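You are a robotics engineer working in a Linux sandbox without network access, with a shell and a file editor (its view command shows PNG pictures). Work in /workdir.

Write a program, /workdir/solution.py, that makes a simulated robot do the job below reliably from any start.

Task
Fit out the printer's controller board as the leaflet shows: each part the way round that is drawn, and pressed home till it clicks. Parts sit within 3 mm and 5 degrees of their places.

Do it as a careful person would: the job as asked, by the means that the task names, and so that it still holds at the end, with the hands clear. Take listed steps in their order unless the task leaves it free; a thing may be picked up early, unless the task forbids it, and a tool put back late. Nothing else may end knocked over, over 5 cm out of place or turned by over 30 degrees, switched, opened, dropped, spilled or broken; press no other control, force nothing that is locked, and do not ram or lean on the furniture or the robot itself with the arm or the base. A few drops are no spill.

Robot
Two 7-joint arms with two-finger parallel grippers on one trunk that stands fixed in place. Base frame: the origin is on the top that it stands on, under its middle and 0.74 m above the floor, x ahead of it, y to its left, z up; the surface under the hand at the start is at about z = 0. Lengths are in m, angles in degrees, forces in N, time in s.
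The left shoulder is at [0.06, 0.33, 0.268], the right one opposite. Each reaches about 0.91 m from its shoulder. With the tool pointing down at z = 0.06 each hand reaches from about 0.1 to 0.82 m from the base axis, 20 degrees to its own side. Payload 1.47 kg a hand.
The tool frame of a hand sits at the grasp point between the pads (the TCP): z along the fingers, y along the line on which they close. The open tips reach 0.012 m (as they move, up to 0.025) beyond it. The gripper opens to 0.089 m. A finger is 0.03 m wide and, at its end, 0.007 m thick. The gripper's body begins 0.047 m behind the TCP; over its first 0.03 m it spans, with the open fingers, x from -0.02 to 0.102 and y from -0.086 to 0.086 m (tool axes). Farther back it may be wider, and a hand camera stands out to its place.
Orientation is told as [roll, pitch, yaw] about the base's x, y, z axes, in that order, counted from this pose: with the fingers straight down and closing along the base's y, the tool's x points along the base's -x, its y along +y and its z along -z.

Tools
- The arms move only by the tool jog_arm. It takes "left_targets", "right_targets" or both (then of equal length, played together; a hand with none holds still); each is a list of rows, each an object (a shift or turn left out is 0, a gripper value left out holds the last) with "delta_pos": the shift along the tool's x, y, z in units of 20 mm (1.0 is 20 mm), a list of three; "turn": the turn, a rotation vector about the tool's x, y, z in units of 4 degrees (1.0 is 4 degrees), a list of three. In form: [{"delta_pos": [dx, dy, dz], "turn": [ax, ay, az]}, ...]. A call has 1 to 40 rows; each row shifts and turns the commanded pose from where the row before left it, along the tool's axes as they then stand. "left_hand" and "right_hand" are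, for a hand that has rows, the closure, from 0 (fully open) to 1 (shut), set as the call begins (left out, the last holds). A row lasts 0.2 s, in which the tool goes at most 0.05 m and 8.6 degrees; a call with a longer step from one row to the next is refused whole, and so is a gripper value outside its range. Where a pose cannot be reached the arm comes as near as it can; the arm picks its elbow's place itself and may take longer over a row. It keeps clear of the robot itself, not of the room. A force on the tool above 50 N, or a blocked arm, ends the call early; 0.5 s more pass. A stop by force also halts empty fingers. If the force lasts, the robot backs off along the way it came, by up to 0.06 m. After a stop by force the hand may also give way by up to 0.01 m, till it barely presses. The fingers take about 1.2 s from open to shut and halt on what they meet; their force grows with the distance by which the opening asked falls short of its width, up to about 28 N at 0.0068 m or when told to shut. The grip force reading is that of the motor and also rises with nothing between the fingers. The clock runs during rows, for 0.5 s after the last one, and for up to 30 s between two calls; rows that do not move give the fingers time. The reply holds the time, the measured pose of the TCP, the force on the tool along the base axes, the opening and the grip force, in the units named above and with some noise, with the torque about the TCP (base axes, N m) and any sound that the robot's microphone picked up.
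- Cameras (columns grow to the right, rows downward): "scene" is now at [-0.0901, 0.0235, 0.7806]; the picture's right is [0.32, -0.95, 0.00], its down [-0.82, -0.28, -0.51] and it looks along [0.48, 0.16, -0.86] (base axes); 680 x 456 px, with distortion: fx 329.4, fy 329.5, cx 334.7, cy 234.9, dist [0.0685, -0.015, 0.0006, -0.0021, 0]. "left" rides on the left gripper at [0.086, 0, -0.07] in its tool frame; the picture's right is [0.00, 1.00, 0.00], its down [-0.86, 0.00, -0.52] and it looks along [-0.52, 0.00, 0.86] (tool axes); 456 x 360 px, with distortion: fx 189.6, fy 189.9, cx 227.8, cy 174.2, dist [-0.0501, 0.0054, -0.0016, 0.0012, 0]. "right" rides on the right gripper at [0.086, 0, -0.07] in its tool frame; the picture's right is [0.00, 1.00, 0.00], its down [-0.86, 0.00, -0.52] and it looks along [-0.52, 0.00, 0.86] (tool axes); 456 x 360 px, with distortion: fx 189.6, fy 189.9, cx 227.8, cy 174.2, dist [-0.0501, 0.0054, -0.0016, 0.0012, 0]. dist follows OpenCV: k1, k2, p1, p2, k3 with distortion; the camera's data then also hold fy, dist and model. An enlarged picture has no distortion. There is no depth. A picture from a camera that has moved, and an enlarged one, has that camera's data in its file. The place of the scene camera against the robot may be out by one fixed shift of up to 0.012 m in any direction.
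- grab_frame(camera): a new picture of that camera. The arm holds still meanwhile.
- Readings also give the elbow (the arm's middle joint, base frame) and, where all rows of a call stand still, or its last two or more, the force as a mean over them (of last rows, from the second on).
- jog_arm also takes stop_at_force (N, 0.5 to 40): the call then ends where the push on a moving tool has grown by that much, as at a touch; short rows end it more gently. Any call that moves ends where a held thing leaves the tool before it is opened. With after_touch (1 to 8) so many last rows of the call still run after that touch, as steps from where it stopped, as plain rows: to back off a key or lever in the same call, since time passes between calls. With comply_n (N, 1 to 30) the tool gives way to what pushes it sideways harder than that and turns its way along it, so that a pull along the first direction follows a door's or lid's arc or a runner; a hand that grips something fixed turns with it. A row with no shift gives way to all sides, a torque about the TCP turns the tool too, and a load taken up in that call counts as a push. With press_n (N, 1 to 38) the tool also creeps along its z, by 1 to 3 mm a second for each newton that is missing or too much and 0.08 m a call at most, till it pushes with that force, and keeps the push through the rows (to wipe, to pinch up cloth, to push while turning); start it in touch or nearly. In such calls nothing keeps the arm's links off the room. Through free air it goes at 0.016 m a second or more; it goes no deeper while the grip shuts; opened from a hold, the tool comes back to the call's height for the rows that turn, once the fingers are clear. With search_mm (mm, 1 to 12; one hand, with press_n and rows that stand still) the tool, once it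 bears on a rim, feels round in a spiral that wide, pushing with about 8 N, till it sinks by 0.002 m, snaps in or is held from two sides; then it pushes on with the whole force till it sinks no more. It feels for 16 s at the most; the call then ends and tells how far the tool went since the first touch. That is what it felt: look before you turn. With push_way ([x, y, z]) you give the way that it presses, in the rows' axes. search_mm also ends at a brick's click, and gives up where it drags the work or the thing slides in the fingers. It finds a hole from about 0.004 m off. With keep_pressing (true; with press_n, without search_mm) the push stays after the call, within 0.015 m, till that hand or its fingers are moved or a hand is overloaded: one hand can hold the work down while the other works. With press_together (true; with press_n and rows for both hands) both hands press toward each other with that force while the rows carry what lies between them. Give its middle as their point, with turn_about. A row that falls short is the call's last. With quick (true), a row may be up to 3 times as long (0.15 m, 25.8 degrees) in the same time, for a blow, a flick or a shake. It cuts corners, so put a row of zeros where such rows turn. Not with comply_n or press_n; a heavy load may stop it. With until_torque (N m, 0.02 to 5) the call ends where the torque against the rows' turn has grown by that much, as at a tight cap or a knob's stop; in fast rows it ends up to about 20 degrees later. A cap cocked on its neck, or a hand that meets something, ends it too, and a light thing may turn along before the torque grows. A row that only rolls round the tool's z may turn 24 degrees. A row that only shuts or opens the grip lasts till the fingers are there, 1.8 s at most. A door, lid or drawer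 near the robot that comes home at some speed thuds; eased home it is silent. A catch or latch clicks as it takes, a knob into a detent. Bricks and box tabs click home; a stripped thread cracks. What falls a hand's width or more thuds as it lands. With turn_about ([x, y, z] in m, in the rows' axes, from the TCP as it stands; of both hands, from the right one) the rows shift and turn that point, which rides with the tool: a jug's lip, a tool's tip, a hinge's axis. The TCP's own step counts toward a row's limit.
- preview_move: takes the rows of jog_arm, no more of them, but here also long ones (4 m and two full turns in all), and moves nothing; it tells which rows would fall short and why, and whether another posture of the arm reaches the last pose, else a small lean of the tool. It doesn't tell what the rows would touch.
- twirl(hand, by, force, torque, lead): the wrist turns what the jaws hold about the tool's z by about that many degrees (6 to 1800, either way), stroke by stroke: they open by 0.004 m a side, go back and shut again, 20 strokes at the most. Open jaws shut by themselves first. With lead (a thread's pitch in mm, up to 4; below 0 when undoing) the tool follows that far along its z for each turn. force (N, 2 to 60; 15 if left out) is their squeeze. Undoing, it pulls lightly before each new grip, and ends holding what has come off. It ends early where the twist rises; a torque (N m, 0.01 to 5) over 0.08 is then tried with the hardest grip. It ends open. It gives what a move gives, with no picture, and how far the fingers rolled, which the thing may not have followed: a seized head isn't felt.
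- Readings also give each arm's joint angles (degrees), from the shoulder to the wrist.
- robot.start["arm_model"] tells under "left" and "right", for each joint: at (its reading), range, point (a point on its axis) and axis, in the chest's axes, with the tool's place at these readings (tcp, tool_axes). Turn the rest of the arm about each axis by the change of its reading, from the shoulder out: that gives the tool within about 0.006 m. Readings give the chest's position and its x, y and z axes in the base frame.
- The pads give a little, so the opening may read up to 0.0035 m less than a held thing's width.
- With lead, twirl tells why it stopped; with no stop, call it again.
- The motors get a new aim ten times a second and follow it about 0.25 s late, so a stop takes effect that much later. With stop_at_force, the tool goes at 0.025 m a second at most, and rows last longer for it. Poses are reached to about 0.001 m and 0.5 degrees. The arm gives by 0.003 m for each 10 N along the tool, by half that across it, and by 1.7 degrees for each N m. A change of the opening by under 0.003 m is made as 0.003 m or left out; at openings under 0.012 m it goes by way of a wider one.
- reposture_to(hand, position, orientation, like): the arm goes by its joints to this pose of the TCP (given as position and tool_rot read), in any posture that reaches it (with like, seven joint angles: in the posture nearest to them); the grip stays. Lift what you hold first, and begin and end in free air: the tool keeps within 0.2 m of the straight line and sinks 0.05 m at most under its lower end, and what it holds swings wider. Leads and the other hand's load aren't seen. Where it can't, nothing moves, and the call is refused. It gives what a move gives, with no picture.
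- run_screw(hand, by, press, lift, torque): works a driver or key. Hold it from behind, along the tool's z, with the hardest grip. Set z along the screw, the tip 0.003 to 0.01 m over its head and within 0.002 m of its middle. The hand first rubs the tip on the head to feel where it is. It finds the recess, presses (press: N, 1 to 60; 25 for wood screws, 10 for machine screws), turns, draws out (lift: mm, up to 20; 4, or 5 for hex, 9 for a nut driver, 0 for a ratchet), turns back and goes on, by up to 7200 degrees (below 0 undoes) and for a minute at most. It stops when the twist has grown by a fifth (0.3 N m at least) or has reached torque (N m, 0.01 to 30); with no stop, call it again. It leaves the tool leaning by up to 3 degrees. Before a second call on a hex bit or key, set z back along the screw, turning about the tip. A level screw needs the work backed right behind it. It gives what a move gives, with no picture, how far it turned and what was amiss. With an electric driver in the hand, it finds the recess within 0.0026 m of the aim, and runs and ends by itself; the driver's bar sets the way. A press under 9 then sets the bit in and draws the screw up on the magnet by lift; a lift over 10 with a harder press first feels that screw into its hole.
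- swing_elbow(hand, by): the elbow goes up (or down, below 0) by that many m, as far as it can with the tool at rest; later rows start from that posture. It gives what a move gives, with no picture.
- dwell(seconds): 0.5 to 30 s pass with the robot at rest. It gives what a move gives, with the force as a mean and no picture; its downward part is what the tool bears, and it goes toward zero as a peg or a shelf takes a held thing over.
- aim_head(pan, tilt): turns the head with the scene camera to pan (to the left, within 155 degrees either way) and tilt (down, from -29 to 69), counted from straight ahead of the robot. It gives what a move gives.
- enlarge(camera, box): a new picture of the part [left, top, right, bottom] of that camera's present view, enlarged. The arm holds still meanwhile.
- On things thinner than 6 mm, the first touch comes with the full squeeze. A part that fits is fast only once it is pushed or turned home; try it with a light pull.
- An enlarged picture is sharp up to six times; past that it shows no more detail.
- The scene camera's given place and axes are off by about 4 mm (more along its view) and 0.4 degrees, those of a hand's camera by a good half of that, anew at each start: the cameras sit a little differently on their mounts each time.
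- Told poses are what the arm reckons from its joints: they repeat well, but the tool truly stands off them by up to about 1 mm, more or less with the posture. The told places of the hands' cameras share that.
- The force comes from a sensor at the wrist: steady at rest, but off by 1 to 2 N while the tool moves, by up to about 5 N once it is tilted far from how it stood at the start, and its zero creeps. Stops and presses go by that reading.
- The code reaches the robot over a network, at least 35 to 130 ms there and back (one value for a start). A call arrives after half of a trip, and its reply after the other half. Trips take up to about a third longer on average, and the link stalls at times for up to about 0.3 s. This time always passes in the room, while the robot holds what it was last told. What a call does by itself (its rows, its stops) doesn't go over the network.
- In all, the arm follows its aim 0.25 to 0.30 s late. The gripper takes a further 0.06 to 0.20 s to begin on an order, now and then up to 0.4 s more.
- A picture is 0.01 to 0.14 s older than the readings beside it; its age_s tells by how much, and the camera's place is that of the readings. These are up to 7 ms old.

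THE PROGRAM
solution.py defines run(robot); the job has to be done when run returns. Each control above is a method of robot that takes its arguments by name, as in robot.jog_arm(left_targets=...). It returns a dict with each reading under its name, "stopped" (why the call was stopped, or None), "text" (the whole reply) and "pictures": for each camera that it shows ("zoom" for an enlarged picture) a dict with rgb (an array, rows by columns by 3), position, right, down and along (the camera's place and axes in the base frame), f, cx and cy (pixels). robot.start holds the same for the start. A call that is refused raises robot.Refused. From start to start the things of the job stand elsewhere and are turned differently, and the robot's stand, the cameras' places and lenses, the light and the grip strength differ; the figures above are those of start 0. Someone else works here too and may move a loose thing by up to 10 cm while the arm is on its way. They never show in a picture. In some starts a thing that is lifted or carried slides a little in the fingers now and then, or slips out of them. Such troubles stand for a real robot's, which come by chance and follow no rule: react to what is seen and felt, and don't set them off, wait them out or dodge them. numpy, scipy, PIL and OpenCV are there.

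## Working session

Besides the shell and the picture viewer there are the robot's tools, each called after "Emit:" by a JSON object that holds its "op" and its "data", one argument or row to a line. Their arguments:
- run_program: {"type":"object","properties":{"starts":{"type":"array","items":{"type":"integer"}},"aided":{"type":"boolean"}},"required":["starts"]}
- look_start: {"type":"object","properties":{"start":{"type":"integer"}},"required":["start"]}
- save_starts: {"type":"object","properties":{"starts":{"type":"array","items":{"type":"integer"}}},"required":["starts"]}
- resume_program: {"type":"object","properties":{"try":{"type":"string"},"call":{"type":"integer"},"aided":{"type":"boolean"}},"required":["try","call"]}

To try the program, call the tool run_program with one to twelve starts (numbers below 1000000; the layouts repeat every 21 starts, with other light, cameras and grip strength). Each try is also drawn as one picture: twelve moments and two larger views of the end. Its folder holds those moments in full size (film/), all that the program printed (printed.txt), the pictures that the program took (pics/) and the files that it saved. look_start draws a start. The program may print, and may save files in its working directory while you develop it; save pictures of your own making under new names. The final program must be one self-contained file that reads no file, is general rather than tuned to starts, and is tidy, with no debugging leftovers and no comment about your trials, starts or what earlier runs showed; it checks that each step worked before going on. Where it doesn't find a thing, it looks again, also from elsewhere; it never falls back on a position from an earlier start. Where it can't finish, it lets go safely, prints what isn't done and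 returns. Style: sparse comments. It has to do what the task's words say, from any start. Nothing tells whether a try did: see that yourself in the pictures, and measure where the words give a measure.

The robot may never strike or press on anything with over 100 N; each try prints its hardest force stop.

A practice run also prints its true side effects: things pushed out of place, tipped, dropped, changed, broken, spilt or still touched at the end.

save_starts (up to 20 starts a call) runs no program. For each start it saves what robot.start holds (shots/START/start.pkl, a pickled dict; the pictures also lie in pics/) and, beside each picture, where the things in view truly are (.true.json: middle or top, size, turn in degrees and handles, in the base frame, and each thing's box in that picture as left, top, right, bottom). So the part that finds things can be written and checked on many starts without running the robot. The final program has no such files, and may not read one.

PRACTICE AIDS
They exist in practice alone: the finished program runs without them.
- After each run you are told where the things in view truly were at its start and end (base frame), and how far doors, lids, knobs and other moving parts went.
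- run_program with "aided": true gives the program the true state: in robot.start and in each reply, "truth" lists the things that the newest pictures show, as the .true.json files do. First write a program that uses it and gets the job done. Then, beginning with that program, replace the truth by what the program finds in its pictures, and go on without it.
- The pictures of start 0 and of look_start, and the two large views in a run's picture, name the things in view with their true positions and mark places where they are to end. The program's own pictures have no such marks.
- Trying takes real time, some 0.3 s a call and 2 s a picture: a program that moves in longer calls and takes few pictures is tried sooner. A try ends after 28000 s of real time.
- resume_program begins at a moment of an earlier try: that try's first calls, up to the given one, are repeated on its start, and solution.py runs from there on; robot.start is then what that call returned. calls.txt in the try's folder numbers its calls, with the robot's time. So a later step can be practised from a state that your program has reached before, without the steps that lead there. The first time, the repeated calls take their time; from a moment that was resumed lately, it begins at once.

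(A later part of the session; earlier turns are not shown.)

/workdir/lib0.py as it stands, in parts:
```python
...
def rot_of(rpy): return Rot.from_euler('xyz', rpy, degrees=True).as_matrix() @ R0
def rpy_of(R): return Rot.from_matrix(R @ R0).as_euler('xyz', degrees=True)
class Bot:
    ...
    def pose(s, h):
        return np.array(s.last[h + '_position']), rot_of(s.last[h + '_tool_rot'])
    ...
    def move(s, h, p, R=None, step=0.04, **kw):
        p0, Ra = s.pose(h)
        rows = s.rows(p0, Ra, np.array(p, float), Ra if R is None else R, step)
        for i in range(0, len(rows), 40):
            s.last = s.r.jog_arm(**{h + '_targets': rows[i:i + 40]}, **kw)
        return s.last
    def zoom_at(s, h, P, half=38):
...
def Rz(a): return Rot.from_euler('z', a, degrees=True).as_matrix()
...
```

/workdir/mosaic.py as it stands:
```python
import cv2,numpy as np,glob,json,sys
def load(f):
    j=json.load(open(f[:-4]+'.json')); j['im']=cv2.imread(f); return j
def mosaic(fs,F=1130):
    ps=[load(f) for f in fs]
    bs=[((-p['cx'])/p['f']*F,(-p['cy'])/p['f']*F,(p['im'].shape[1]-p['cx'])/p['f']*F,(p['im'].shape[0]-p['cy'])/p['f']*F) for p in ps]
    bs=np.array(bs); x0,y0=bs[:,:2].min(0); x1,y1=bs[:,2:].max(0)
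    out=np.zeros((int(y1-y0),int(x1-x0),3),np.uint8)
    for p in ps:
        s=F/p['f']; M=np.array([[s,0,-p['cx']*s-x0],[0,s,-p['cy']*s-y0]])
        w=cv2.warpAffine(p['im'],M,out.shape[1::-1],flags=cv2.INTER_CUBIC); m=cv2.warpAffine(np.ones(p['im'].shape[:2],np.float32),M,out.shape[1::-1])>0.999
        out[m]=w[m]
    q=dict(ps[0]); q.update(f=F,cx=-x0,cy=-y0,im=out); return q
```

Emit:
{"op": "run_program", "data": {
  "starts": [1],
  "aided": true
}}

```text
start 1: the program ran to its end; ended at 63 s after 82 calls; force stops 0; side effects: none; picture: runs/007_start1/film.png
truly, at the start (base frame, m): controller board middle [0.525, 0.075, 0.044], turned -84.0 degrees; pillar middle [0.29, 0.07, 0.018], turned -55.0 degrees; pillar middle [0.319, -0.168, 0.018], turned -101.0 degrees; yellow relay middle [0.215, 0.13, 0.008], turned -57.0 degrees; motor driver middle [0.539, -0.073, 0.008], turned -165.0 degrees; motor driver middle [0.819, 0.092, 0.008], turned 101.0 degrees; wide terminal middle [0.755, 0.035, 0.007], turned 94.0 degrees; motor driver middle [0.645, 0.098, 0.008], turned -139.0 degrees; motor driver middle [0.642, -0.117, 0.008], turned -71.0 degrees; blue fuse middle [0.451, 0.285, 0.002], turned -13.0 degrees; blue fuse middle [0.391, 0.002, 0.002], turned -87.0 degrees; radio module middle [0.403, 0.105, 0.008], turned -8.0 degrees; motor driver middle [0.722, -0.075, 0.008], turned -166.0 degrees; narrow terminal middle [0.329, 0.048, 0.007], turned -79.0 degrees; narrow terminal middle [0.2, -0.001, 0.007], turned 149.0 degrees; memory card middle [0.304, -0.029, 0.02], turned 180.0 degrees
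truly, at the end (base frame, m): controller board middle [0.525, 0.075, 0.044], turned -84.0 degrees; pillar middle [0.29, 0.07, 0.018], turned -55.0 degrees; pillar middle [0.319, -0.168, 0.018], turned -101.0 degrees; yellow relay middle [0.215, 0.13, 0.008], turned -57.0 degrees; motor driver middle [0.539, -0.073, 0.008], turned -165.0 degrees; motor driver middle [0.819, 0.092, 0.008], turned 101.0 degrees; wide terminal middle [0.755, 0.035, 0.007], turned 94.0 degrees; motor driver middle [0.645, 0.098, 0.008], turned -139.0 degrees; motor driver middle [0.642, -0.117, 0.008], turned -71.0 degrees; blue fuse middle [0.451, 0.285, 0.002], turned -13.0 degrees; blue fuse middle [0.391, 0.002, 0.002], turned -87.0 degrees; radio module middle [0.403, 0.105, 0.008], turned -8.0 degrees; motor driver middle [0.722, -0.075, 0.008], turned -166.0 degrees; narrow terminal middle [0.329, 0.048, 0.007], turned -79.0 degrees; narrow terminal middle [0.2, -0.001, 0.007], turned 149.0 degrees; memory card middle [0.304, -0.029, 0.02], turned 180.0 degrees
[0.5459, 0.0726, 0.1478] None
[0.4514, 0.0753, 0.1516] None
[0.5114, 0.1052, 0.1627] None
[0.5588, -0.0724, 0.1095] None
[0.5098, -0.0729, 0.1105] None
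[0.4109, 0.0018, 0.1103] None
[0.3627, 0.0023, 0.1101] None
[0.3867, 0.0303, 0.1096] None
[0.4223, 0.105, 0.1098] None
[0.3747, 0.1045, 0.1098] None
[0.3982, 0.1337, 0.1107] None
[0.3486, 0.0469, 0.1096] None
[0.3008, 0.0484, 0.1097] None
[0.3243, 0.0764, 0.1099] None
[0.3239, -0.0292, 0.1108] None
[0.275, -0.029, 0.1101] None
[0.2992, -0.001, 0.1095] None
[0.2356, 0.13, 0.1101] None
[0.1861, 0.1297, 0.1105] None
[0.2099, 0.1581, 0.1099] None
[0.309, 0.0707, 0.1099] None
[0.2623, 0.0699, 0.1099] None
[0.2847, 0.0977, 0.109] None
```

```bash
cd /workdir; ls runs/007_start1; python3 -c "
from mosaic import *
fs=sorted(glob.glob('runs/007_start1/pics/*zoom.png'))
for k,n in enumerate('abc'):
    cv2.imwrite(f'/tmp/{n}.png',mosaic(fs[k*12:k*12+12])['im'][::-1,::-1])
ims=[cv2.imread(f)[::-1,::-1][50:310,78:378] for f in fs[36:]]
ims=ims[:2]+[ims[0]*0]+ims[2:]
ims=[cv2.resize(i,None,fx=1.2,fy=1.2,interpolation=cv2.INTER_CUBIC) for i in ims]
cv2.imwrite('/tmp/d.png',np.vstack([np.hstack(ims[i:i+6]) for i in (0,6,12)]))
"
```

```text
calls.txt
film
film.png
pics
printed.txt
solution.py
zooms.pkl
```

View /tmp/a.png

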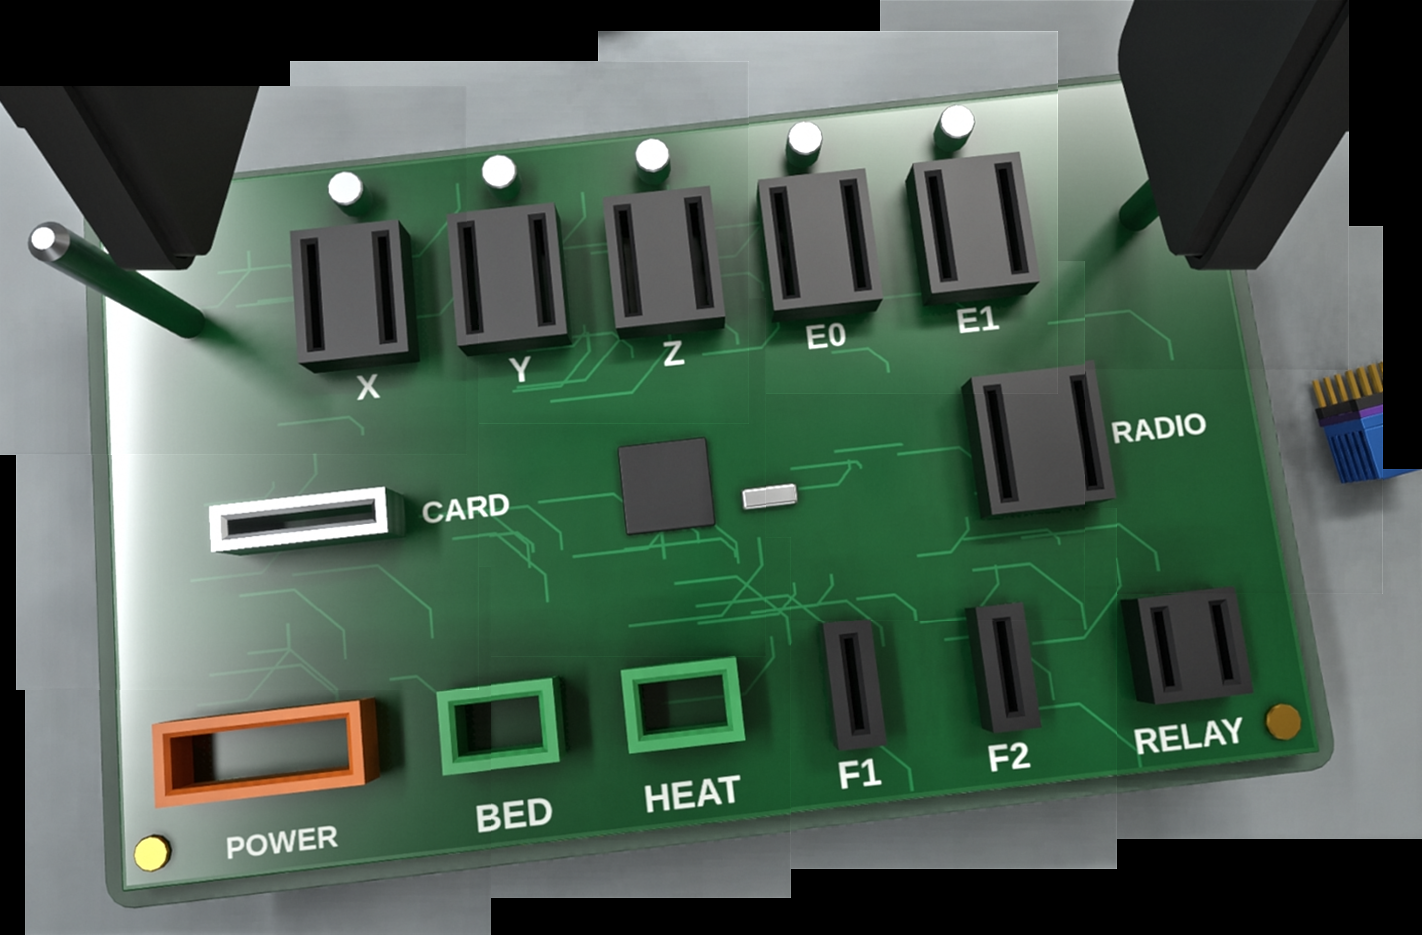

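View /tmp/b.png

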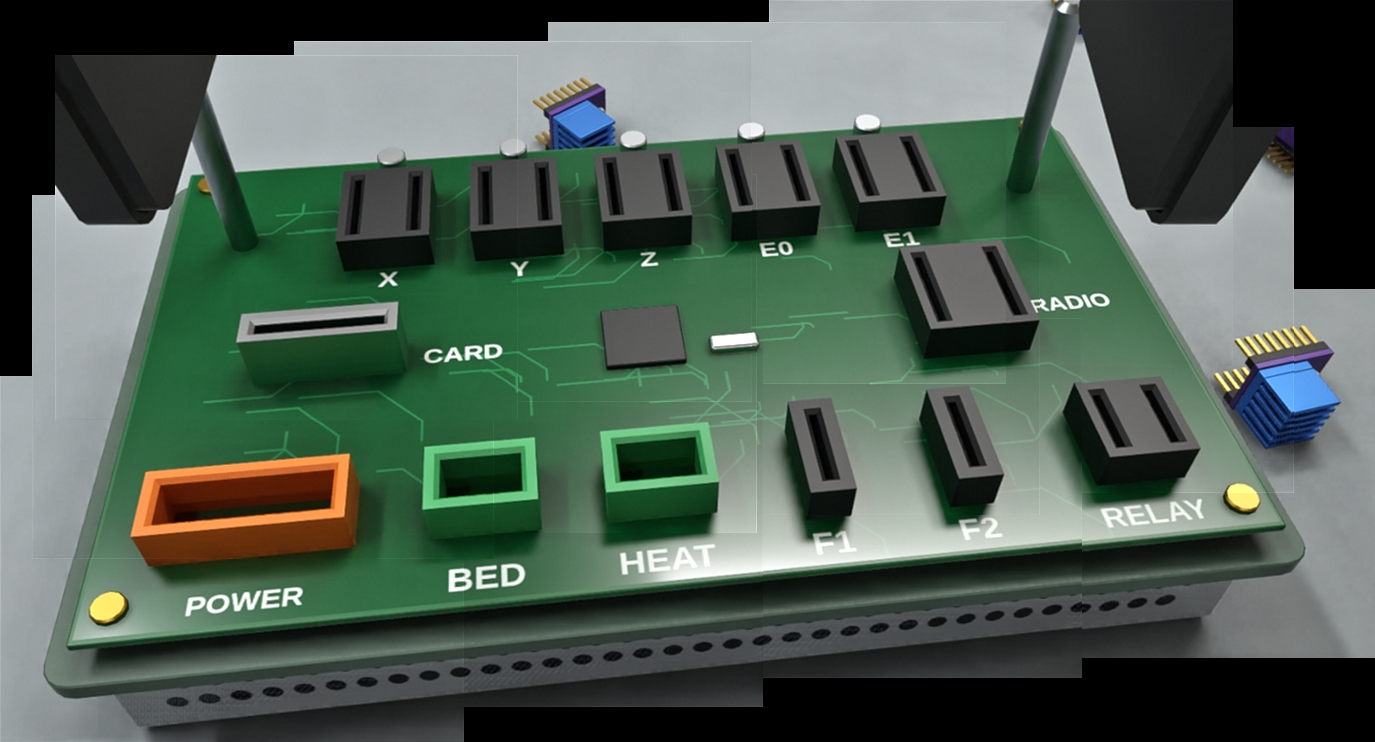

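View /tmp/d.png

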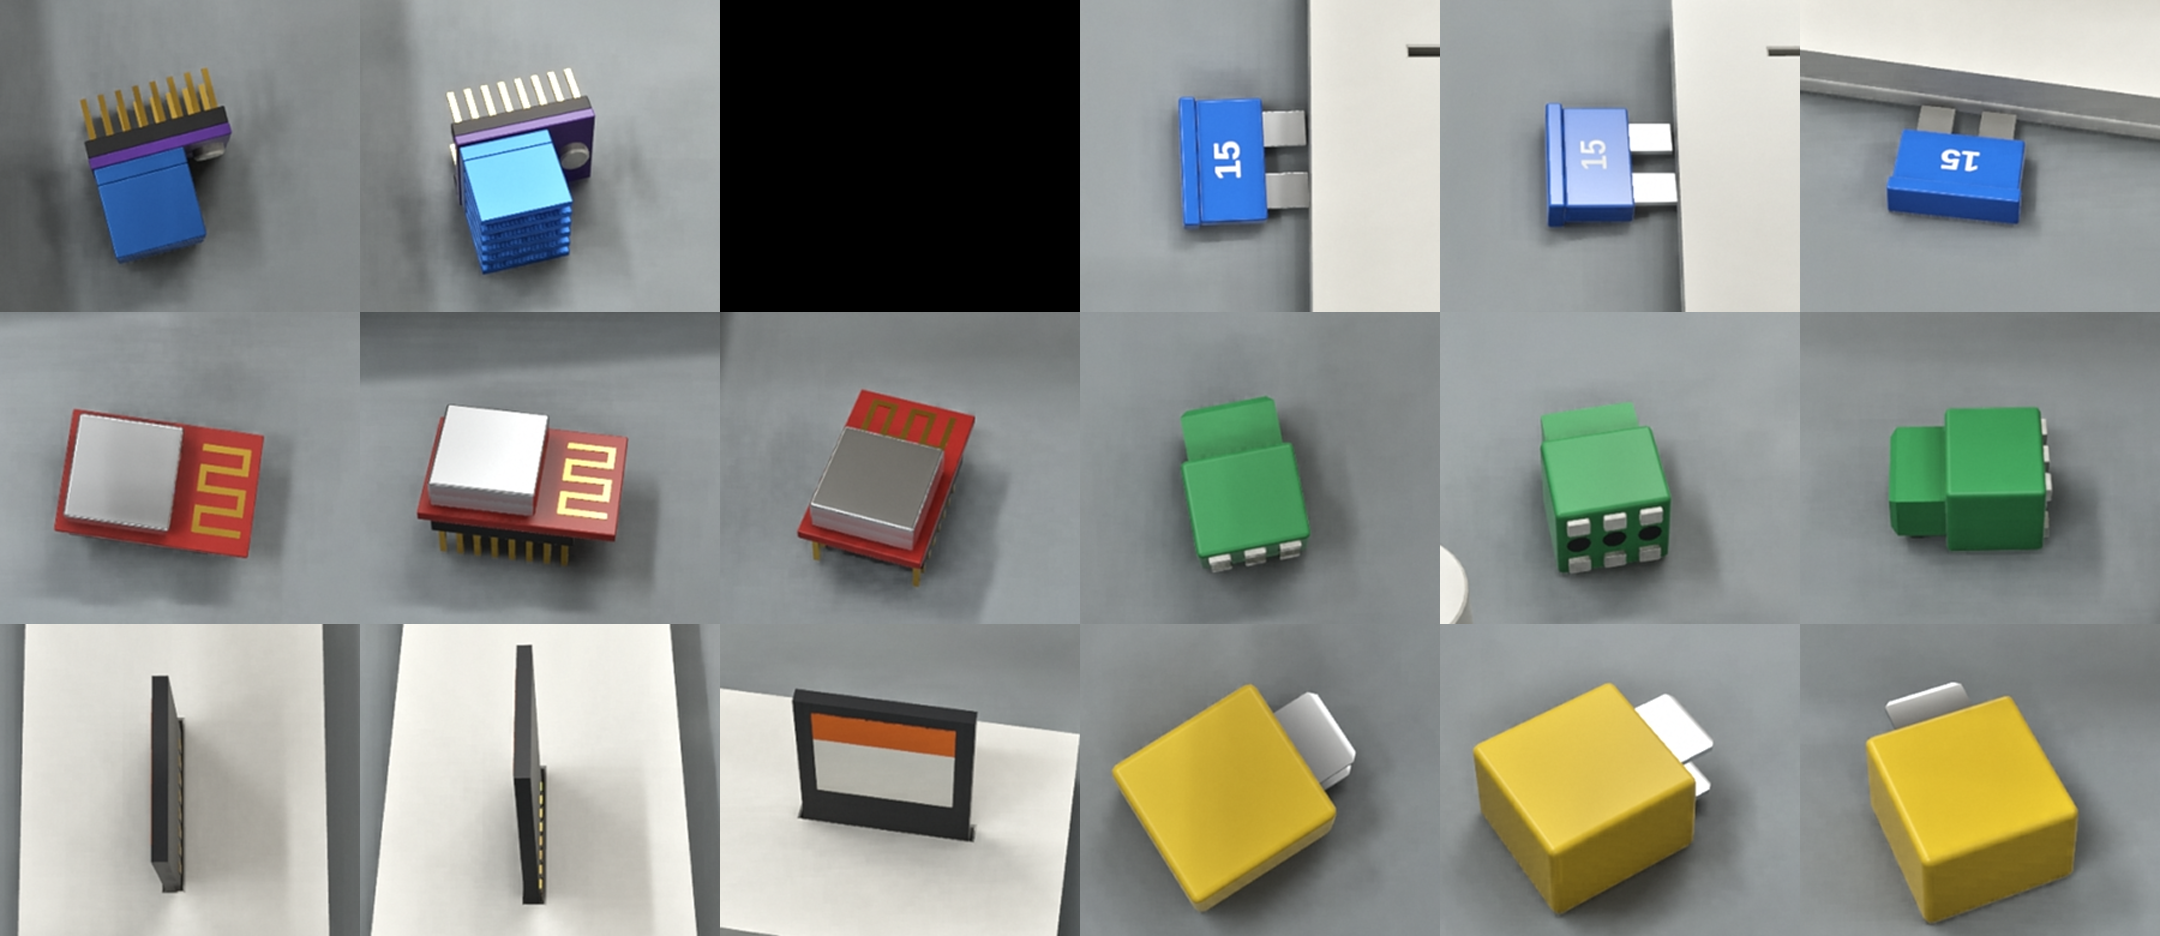

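```bash
cd /workdir
python3 - <<'E'
import json,numpy as np,pickle
for s in range(20):
    d=json.load(open(f'/workdir/shots/{s}/pics/000_scene.true.json'))
    seen={}
    for c in ['scene','left','right']:
        for t in json.load(open(f'/workdir/shots/{s}/pics/000_{c}.true.json'))['things']: seen[(t['name'],tuple(t['centre']))]=t
    T=list(seen.values())
    def dist(t): 
        c=np.array(t['centre'][:2]); return np.linalg.norm(c-[0.06,0.33]),np.linalg.norm(c-[0.06,-0.33])
    b=[t for t in T if t['name'].startswith('contr')][0]
    far=sorted([min(dist(t)) for t in T])
    st=pickle.load(open(f'/workdir/shots/{s}/start.pkl','rb'))
    P=np.array([t['centre'][:2] for t in T if t is not b]); D=np.linalg.norm(P[:,None]-P[None],axis=2)+np.eye(len(P))
    print(s,'board',b['centre'][:2],b['yaw'],'dL %.2f dR %.2f'%dist(b),'near %.2f far'%far[0],np.round(far[-3:],2),'minsep %.3f'%D.min(),st['left_position'],st['right_position'],st['head pan, tilt'])
E
python3 -c "
import cv2,numpy as np
ims=[cv2.imread(f'/workdir/shots/{s}/pics/000_scene.png')[40:400,120:600] for s in range(4,20)]
cv2.imwrite('/tmp/a.png',np.vstack([np.hstack(ims[i:i+4]) for i in range(0,16,4)]))"
```

```text
0 board [0.267, 0.364] 119.0 dL 0.21 dR 0.72 near 0.14 far [0.5  0.61 0.64] minsep 0.047 [0.4384, 0.4674, 0.2668] [0.458, 0.0664, 0.2749] [18.6, 59.6]
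1 board [0.525, 0.075] -84.0 dL 0.53 dR 0.62 near 0.25 far [0.71 0.76 0.8 ] minsep 0.045 [0.3399, 0.1956, 0.353] [0.3848, -0.0725, 0.2908] [8.8, 56.7]
2 board [0.565, 0.089] 93.0 dL 0.56 dR 0.66 near 0.24 far [0.69 0.71 0.73] minsep 0.047 [0.3852, 0.2558, 0.3086] [0.3855, -0.0679, 0.304] [-4.6, 57.9]
3 board [0.34, 0.27] -134.0 dL 0.29 dR 0.66 near 0.22 far [0.57 0.66 0.66] minsep 0.048 [0.4143, 0.4886, 0.2623] [0.3876, 0.0578, 0.3614] [15.6, 56.4]
4 board [0.408, 0.215] -25.0 dL 0.37 dR 0.65 near 0.19 far [0.47 0.49 0.55] minsep 0.054 [0.4377, 0.4683, 0.2625] [0.4613, 0.0329, 0.2915] [21.9, 59.1]
5 board [0.283, 0.252] -117.0 dL 0.24 dR 0.62 near 0.16 far [0.48 0.61 0.63] minsep 0.050 [0.3977, 0.5023, 0.3412] [0.4622, 0.024, 0.3006] [32.8, 63.1]
6 board [0.358, -0.14] -177.0 dL 0.56 dR 0.35 near 0.12 far [0.37 0.39 0.41] minsep 0.056 [0.4626, 0.0007, 0.3605] [0.4941, -0.4167, 0.2895] [-3.2, 64.4]
7 board [0.365, 0.242] -135.0 dL 0.32 dR 0.65 near 0.14 far [0.44 0.45 0.52] minsep 0.048 [0.4196, 0.4361, 0.2796] [0.3894, 0.0412, 0.2934] [34.0, 54.2]
8 board [0.345, 0.203] -131.0 dL 0.31 dR 0.60 near 0.15 far [0.44 0.46 0.53] minsep 0.059 [0.4062, 0.5199, 0.3448] [0.3895, 0.0416, 0.3057] [10.8, 60.4]
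9 board [0.171, -0.131] 170.0 dL 0.47 dR 0.23 near 0.11 far [0.37 0.38 0.48] minsep 0.049 [0.4625, -0.0075, 0.331] [0.3455, -0.4346, 0.3546] [-16.1, 62.9]
10 board [0.41, 0.296] -139.0 dL 0.35 dR 0.72 near 0.20 far [0.5  0.56 0.59] minsep 0.053 [0.4086, 0.3708, 0.3544] [0.4626, 0.0221, 0.3039] [15.2, 56.3]
11 board [0.362, 0.458] 135.0 dL 0.33 dR 0.84 near 0.14 far [0.48 0.49 0.55] minsep 0.046 [0.3769, 0.5182, 0.3286] [0.3894, 0.0391, 0.3509] [23.8, 58.5]
12 board [0.464, 0.572] 114.0 dL 0.47 dR 0.99 near 0.19 far [0.47 0.49 0.59] minsep 0.040 [0.3466, 0.443, 0.3633] [0.3897, 0.0375, 0.2885] [28.3, 57.6]
13 board [0.351, 0.411] 2.0 dL 0.30 dR 0.80 near 0.18 far [0.5  0.57 0.64] minsep 0.062 [0.375, 0.4305, 0.3134] [0.4595, 0.0551, 0.2657] [25.0, 57.9]
14 board [0.278, 0.19] -135.0 dL 0.26 dR 0.56 near 0.17 far [0.45 0.45 0.48] minsep 0.064 [0.4091, 0.4938, 0.3041] [0.3854, 0.0701, 0.3111] [14.2, 63.6]
15 board [0.403, 0.276] -135.0 dL 0.35 dR 0.70 near 0.20 far [0.51 0.56 0.59] minsep 0.062 [0.3679, 0.525, 0.3399] [0.3839, 0.0775, 0.342] [36.8, 61.7]
16 board [0.34, 0.281] -127.0 dL 0.28 dR 0.67 near 0.14 far [0.46 0.57 0.6 ] minsep 0.059 [0.3887, 0.4497, 0.2778] [0.3863, 0.0603, 0.3079] [30.9, 62.1]
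17 board [0.258, 0.168] 43.0 dL 0.26 dR 0.54 near 0.14 far [0.44 0.48 0.56] minsep 0.076 [0.4144, 0.489, 0.3296] [0.4629, 0.0099, 0.2972] [11.7, 62.4]
18 board [0.335, 0.347] 126.0 dL 0.28 dR 0.73 near 0.13 far [0.45 0.46 0.68] minsep 0.058 [0.3894, 0.4398, 0.3068] [0.4581, 0.0666, 0.2603] [12.7, 61.8]
19 board [0.402, 0.296] -135.0 dL 0.34 dR 0.71 near 0.17 far [0.53 0.56 0.72] minsep 0.041 [0.3661, 0.5099, 0.3404] [0.4627, 0.0078, 0.3253] [17.5, 58.6]
```

View /tmp/a.png

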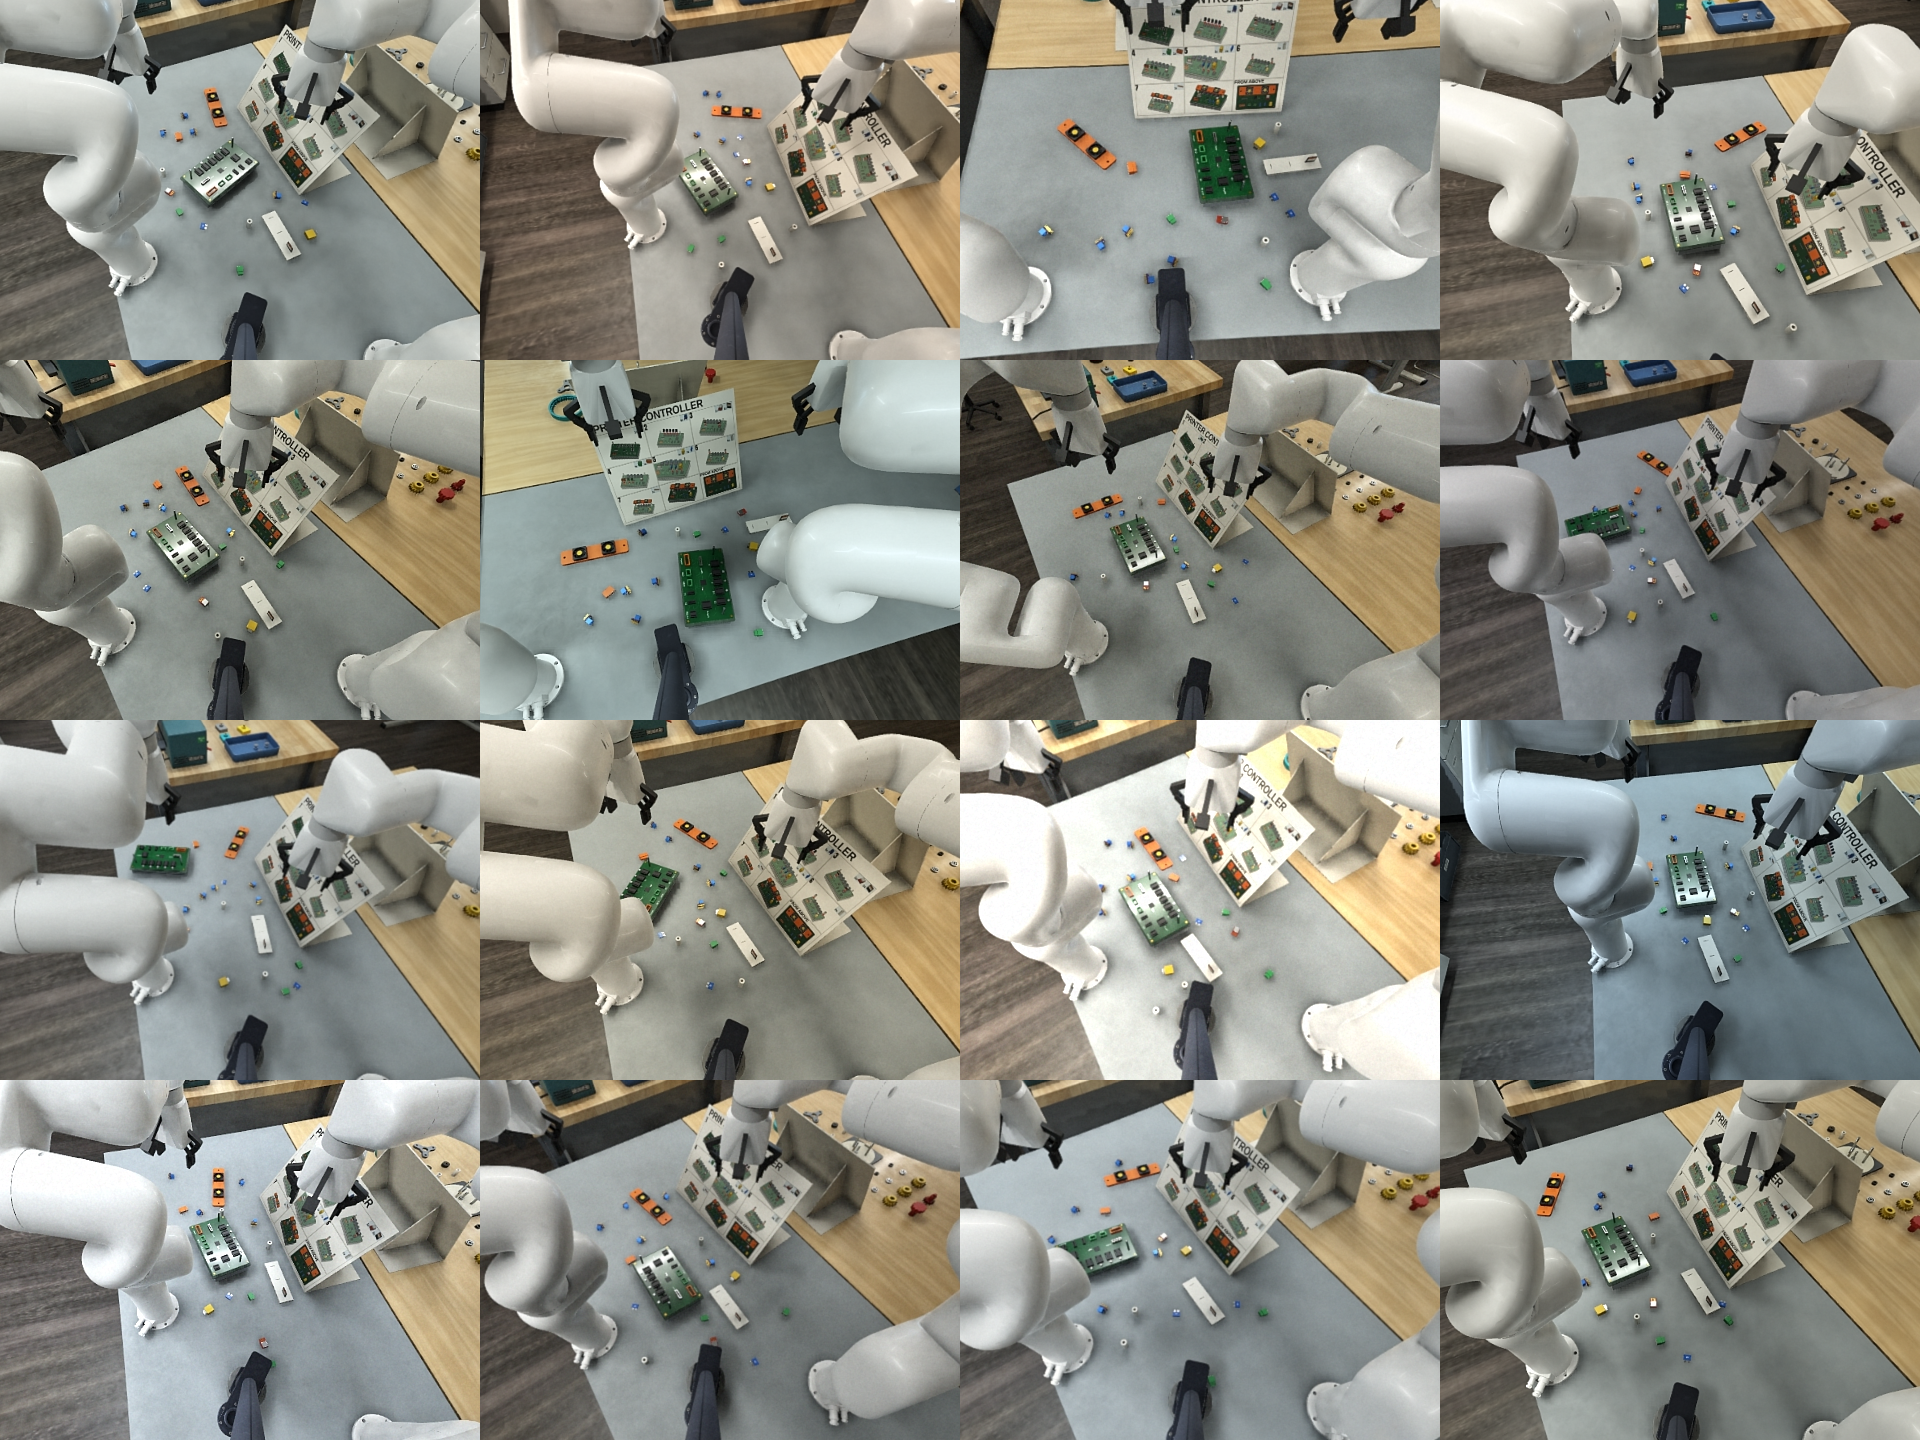

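```bash
cd /workdir; cat lib0.py > solution.py; cat >> solution.py <<'E'
def run(robot):
    b = Bot(robot)
    out = []
    r = b.move('left', [0.42, 0.3, 0.3])
    R = Rz(90) @ rot_of([0, -55, 0])
    r = robot.reposture_to(hand='right', position=[0.40, 0.0, 0.33], orientation=list(rpy_of(R))); b.last = r; print(r['text'])
    def shots(tag):
        ps = []
        p, Rl = b.pose('left')
        for dz in (0.0, 0.09, 0.18, 0.27):
            for dx in (-0.06, 0.06):
                ps.append(b.zoom_at('right', p + [dx, 0, dz], 48))
        out.append((tag, p, Rl, dict(b.last, pictures=None), ps))
    b.last = robot.jog_arm(left_targets=[{}] * 8, left_hand=0.75)
    shots('side')
    r = b.move('left', [0.42, 0.3, 0.3], rot_of([0, 0, 90])); print(r['text'])
    shots('front')
    b.last = robot.jog_arm(left_targets=[{}] * 8, left_hand=0.0)
    shots('front_open')
    pickle.dump(out, open('zooms.pkl', 'wb'))
    r = b.move('right', [0.3, -0.1, 0.4])
    for c in (0.0, 0.2, 0.4, 0.5, 0.6, 0.7, 0.8, 0.9, 0.95, 1.0):
        r = b.last = robot.jog_arm(left_targets=[{}], left_hand=c); print(c, r['t'], r['left_width'], r['left_grip_force'])
    P = np.array([0.42, 0.4, 0.04])
    for c, pits in ((0.75, (0, -10, -20, -30, -45, -55, 10, 20, 28)), (0.0, (0,)), (0.5, (0,)), (1, (0,))):
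        b.last = robot.jog_arm(left_targets=[{}], left_hand=c)
        for pit in pits:
            R = Rz(20) @ rot_of([0, pit, 0])
            r = b.move('left', P, R)
            r = b.move('left', P - [0, 0, 0.045], R, step=0.001, stop_at_force=4) if 0 else None
            p0, Ra = b.pose('left')
            rows = b.rows(p0, Ra, p0 - [0, 0, 0.039], Ra, 0.001)
            r = b.last = robot.jog_arm(left_targets=rows[:40], stop_at_force=4)
            print(c, pit, r['t'], r['left_position'], r['left_tool_rot'], r['left_contact_force'], r['left_torque'], r['left_width'], r['stopped'])
            b.move('left', P, R)
E
```

```text
(no output)
```

Emit:
{"op": "run_program", "data": {
  "starts": [2],
  "aided": true
}}

```text
start 2: the program ran to its end; ended at 104 s after 80 calls; force stops 1, the hardest at 50 N; side effects: none; picture: runs/008_start2/film.png
truly, at the start (base frame, m): controller board middle [0.565, 0.089, 0.044], turned 93.0 degrees; pillar middle [0.461, -0.129, 0.018], turned 48.0 degrees; pillar middle [0.675, 0.041, 0.018], turned -54.0 degrees; yellow relay middle [0.415, 0.085, 0.008], turned -89.0 degrees; motor driver middle [0.719, 0.114, 0.008], turned 41.0 degrees; motor driver middle [0.74, -0.069, 0.008], turned 54.0 degrees; wide terminal middle [0.693, -0.006, 0.007], turned -136.0 degrees; motor driver middle [0.53, -0.058, 0.008], turned -168.0 degrees; motor driver middle [0.682, -0.129, 0.008], turned 14.0 degrees; blue fuse middle [0.241, 0.172, 0.002], turned -6.0 degrees; blue fuse middle [0.609, -0.122, 0.002], turned 17.0 degrees; radio module middle [0.43, 0.031, 0.008], turned 127.0 degrees; motor driver middle [0.682, 0.223, 0.008], turned 159.0 degrees; narrow terminal middle [0.327, -0.1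, 0.007], turned 24.0 degrees; narrow terminal middle [0.485, -0.07, 0.007], turned 21.0 degrees; memory card middle [0.265, -0.007, 0.02], turned 179.0 degrees
truly, at the end (base frame, m): controller board middle [0.565, 0.089, 0.044], turned 93.0 degrees; pillar middle [0.461, -0.129, 0.018], turned 48.0 degrees; pillar middle [0.675, 0.041, 0.018], turned -54.0 degrees; yellow relay middle [0.415, 0.085, 0.008], turned -89.0 degrees; motor driver middle [0.719, 0.114, 0.008], turned 41.0 degrees; motor driver middle [0.74, -0.069, 0.008], turned 54.0 degrees; wide terminal middle [0.693, -0.006, 0.007], turned -136.0 degrees; motor driver middle [0.53, -0.058, 0.008], turned -168.0 degrees; motor driver middle [0.682, -0.129, 0.008], turned 14.0 degrees; blue fuse middle [0.241, 0.172, 0.002], turned -6.0 degrees; blue fuse middle [0.609, -0.122, 0.002], turned 17.0 degrees; radio module middle [0.43, 0.031, 0.008], turned 127.0 degrees; motor driver middle [0.682, 0.223, 0.008], turned 159.0 degrees; narrow terminal middle [0.327, -0.1, 0.007], turned 24.0 degrees; narrow terminal middle [0.485, -0.07, 0.007], turned 21.0 degrees; memory card middle [0.265, -0.007, 0.02], turned 179.0 degrees
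ed in row 15 (left hand): the force on the tool changed by as much as was asked; the commanded pose now lies on the row's line, as far along as the tool got
0.75 -30 52.5 [0.4202, 0.3995, 0.0292] [-0.3, -30.0, 20.3] [-0.2, -0.1, 0.6] [0.03, 0.0, 0.03] 0.0221 stopped in row 13 (left hand): the force on the tool changed by as much as was asked; the commanded pose now lies on the row's line, as far along as the tool got
0.75 -45 57.6 [0.4204, 0.4006, 0.028] [0.0, -44.8, 20.0] [-0.5, 0.2, 0.7] [0.0, -0.03, 0.01] 0.0221 stopped in row 14 (left hand): the force on the tool changed by as much as was asked; the commanded pose now lies on the row's line, as far along as the tool got
0.75 -55 60.8 [0.4212, 0.4, 0.039] [-0.1, -54.1, 19.8] [-0.1, -0.2, 2.3] [-0.01, 0.2, 0.03] 0.0221 stopped in row 3 (left hand): the force on the tool changed by as much as was asked; the commanded pose now lies on the row's line, as far along as the tool got
0.75 10 67.5 [0.42, 0.4005, 0.0271] [0.0, 9.3, 20.0] [-0.2, 0.1, -0.1] [-0.01, -0.01, 0.0] 0.0221 stopped in row 15 (left hand): the force on the tool changed by as much as was asked; the commanded pose now lies on the row's line, as far along as the tool got
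0.75 20 72.7 [0.4203, 0.399, 0.0288] [0.2, 20.0, 20.2] [-0.3, -0.1, 0.1] [-0.01, 0.01, 0.0] 0.0221 stopped in row 14 (left hand): the force on the tool changed by as much as was asked; the commanded pose now lies on the row's line, as far along as the tool got
0.75 28 77.7 [0.4207, 0.3998, 0.0292] [-0.3, 27.9, 19.6] [0.0, 0.3, 0.2] [-0.02, 0.02, 0.01] 0.0221 stopped in row 14 (left hand): the force on the tool changed by as much as was asked; the commanded pose now lies on the row's line, as far along as the tool got
0.0 0 88.5 [0.4204, 0.4001, 0.0119] [-0.2, 0.1, 19.8] [-0.6, 0.5, 1.2] [-0.03, -0.05, 0.0] 0.0891 stopped in row 31 (left hand): the force on the tool changed by as much as was asked; the commanded pose now lies on the row's line, as far along as the tool got
0.5 0 96.1 [0.4199, 0.3996, 0.0232] [0.0, 0.1, 20.1] [-0.3, 0.4, 0.1] [-0.08, -0.02, 0.0] 0.0449 stopped in row 20 (left hand): the force on the tool changed by as much as was asked; the commanded pose now lies on the row's line, as far along as the tool got
1 0 103.4 [0.4198, 0.3995, 0.0243] [0.0, 0.1, 20.2] [0.2, -0.1, 0.2] [-0.01, -0.02, 0.0] 0.0 stopped in row 18 (left hand): the force on the tool changed by as much as was asked; the commanded pose now lies on the row's line, as far along as the tool got
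```

```bash
cd /workdir; grep -v "^left\|^right\|^chest\|^head" runs/008_start2/printed.txt | cut -c1-170; cat > rect.py <<'E'
import numpy as np,cv2,pickle
def rectify(ps,O,ex,ey,xr,yr,s,grid=10):
    xs=np.arange(xr[0],xr[1],1/s); ys=np.arange(yr[1],yr[0],-1/s)
    X,Y=np.meshgrid(xs,ys); P=O+X[...,None]*ex/1000+Y[...,None]*ey/1000
    out=np.zeros(X.shape+(3,),np.uint8); best=np.full(X.shape,-1.)
    for p in ps:
        d=P-p['position']; z=d@p['along']; u=(d@p['right'])/z*p['f']+p['cx']; v=(d@p['down'])/z*p['f']+p['cy']
        h,w=p['rgb'].shape[:2]; m=np.minimum(np.minimum(u,w-1-u),np.minimum(v,h-1-v))
        im=cv2.remap(np.ascontiguousarray(p['rgb'][...,::-1]),u.astype('f4'),v.astype('f4'),cv2.INTER_CUBIC)
        k=(m>best)&(m>0); out[k]=im[k]; best[k]=m[k]
    if grid:
        ov=out.copy()
        for x in range(int(np.ceil(xr[0]/grid))*grid,int(xr[1]),grid):
            c=int(round((x-xr[0])*s)); cv2.line(ov,(c,0),(c,out.shape[0]),(0,255,255) if x else (0,0,255),1)
        for y in range(int(np.ceil(yr[0]/grid))*grid,int(yr[1]),grid):
            c=int(round((yr[1]-y)*s)); cv2.line(ov,(0,c),(out.shape[1],c),(0,255,255) if y else (0,0,255),1)
        out=cv2.addWeighted(ov,0.35,out,0.65,0)
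        for x in range(int(np.ceil(xr[0]/grid))*grid,int(xr[1]),grid*2): cv2.putText(out,str(x),(int((x-xr[0])*s)-8,12),0,0.35,(0,0,255))
        for y in range(int(np.ceil(yr[0]/grid))*grid,int(yr[1]),grid*2): cv2.putText(out,str(y),(0,int((yr[1]-y)*s)+4),0,0.35,(0,0,255))
    return out
E
python3 -c "
from rect import *
o=pickle.load(open('runs/008_start2/zooms.pkl','rb'))
print(o[0][4][0]['position'],o[0][1])
ims=[]
for tag,p,R,last,ps in o:
    ex=R[:,0] if tag=='side' else R[:,1]
    ims.append(rectify(ps,p,ex,-R[:,2],(-100,120),(-40,320),3))
cv2.imwrite('/tmp/a.png',np.hstack(ims))
"
```

```text
t: 6.1
t: 12.8
0.0 19.3 0.0887 0.1
0.2 20.5 0.0707 0.2
0.4 21.6 0.0541 0.1
0.5 22.6 0.0449 0.0
0.6 23.6 0.036 0.0
0.7 24.6 0.0269 0.0
0.8 25.8 0.018 0.0
0.9 26.7 0.0095 0.1
0.95 28.1 0.0048 0.1
1.0 29.1 0.0 22.7
0.75 0 36.8 [0.4193, 0.3992, 0.0253] [-0.1, 0.2, 19.9] [-0.1, -0.1, -0.2] [0.01, -0.02, 0.01] 0.0221 stopped in row 16 (left hand): the force on the tool changed by as mu
0.75 -10 42.2 [0.4199, 0.4001, 0.0274] [0.0, -10.4, 20.0] [0.0, -0.2, 0.3] [0.01, -0.03, 0.0] 0.0221 stopped in row 15 (left hand): the force on the tool changed by as mu
0.75 -20 47.5 [0.4203, 0.3997, 0.0286] [-0.3, -19.8, 20.2] [-0.1, 0.0, 0.5] [0.03, 0.01, 0.02] 0.0221 stopped in row 15 (left hand): the force on the tool changed by as m
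0.75 -30 52.5 [0.4202, 0.3995, 0.0292] [-0.3, -30.0, 20.3] [-0.2, -0.1, 0.6] [0.03, 0.0, 0.03] 0.0221 stopped in row 13 (left hand): the force on the tool changed by as m
0.75 -45 57.6 [0.4204, 0.4006, 0.028] [0.0, -44.8, 20.0] [-0.5, 0.2, 0.7] [0.0, -0.03, 0.01] 0.0221 stopped in row 14 (left hand): the force on the tool changed by as muc
0.75 -55 60.8 [0.4212, 0.4, 0.039] [-0.1, -54.1, 19.8] [-0.1, -0.2, 2.3] [-0.01, 0.2, 0.03] 0.0221 stopped in row 3 (left hand): the force on the tool changed by as much 
0.75 10 67.5 [0.42, 0.4005, 0.0271] [0.0, 9.3, 20.0] [-0.2, 0.1, -0.1] [-0.01, -0.01, 0.0] 0.0221 stopped in row 15 (left hand): the force on the tool changed by as much 
0.75 20 72.7 [0.4203, 0.399, 0.0288] [0.2, 20.0, 20.2] [-0.3, -0.1, 0.1] [-0.01, 0.01, 0.0] 0.0221 stopped in row 14 (left hand): the force on the tool changed by as much
0.75 28 77.7 [0.4207, 0.3998, 0.0292] [-0.3, 27.9, 19.6] [0.0, 0.3, 0.2] [-0.02, 0.02, 0.01] 0.0221 stopped in row 14 (left hand): the force on the tool changed by as muc
0.0 0 88.5 [0.4204, 0.4001, 0.0119] [-0.2, 0.1, 19.8] [-0.6, 0.5, 1.2] [-0.03, -0.05, 0.0] 0.0891 stopped in row 31 (left hand): the force on the tool changed by as much 
0.5 0 96.1 [0.4199, 0.3996, 0.0232] [0.0, 0.1, 20.1] [-0.3, 0.4, 0.1] [-0.08, -0.02, 0.0] 0.0449 stopped in row 20 (left hand): the force on the tool changed by as much a
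1 0 103.4 [0.4198, 0.3995, 0.0243] [0.0, 0.1, 20.2] [0.2, -0.1, 0.2] [-0.01, -0.02, 0.0] 0.0 stopped in row 18 (left hand): the force on the tool changed by as much as wa
[ 0.4001 -0.1078  0.2991] [0.4198 0.3002 0.2993]
```

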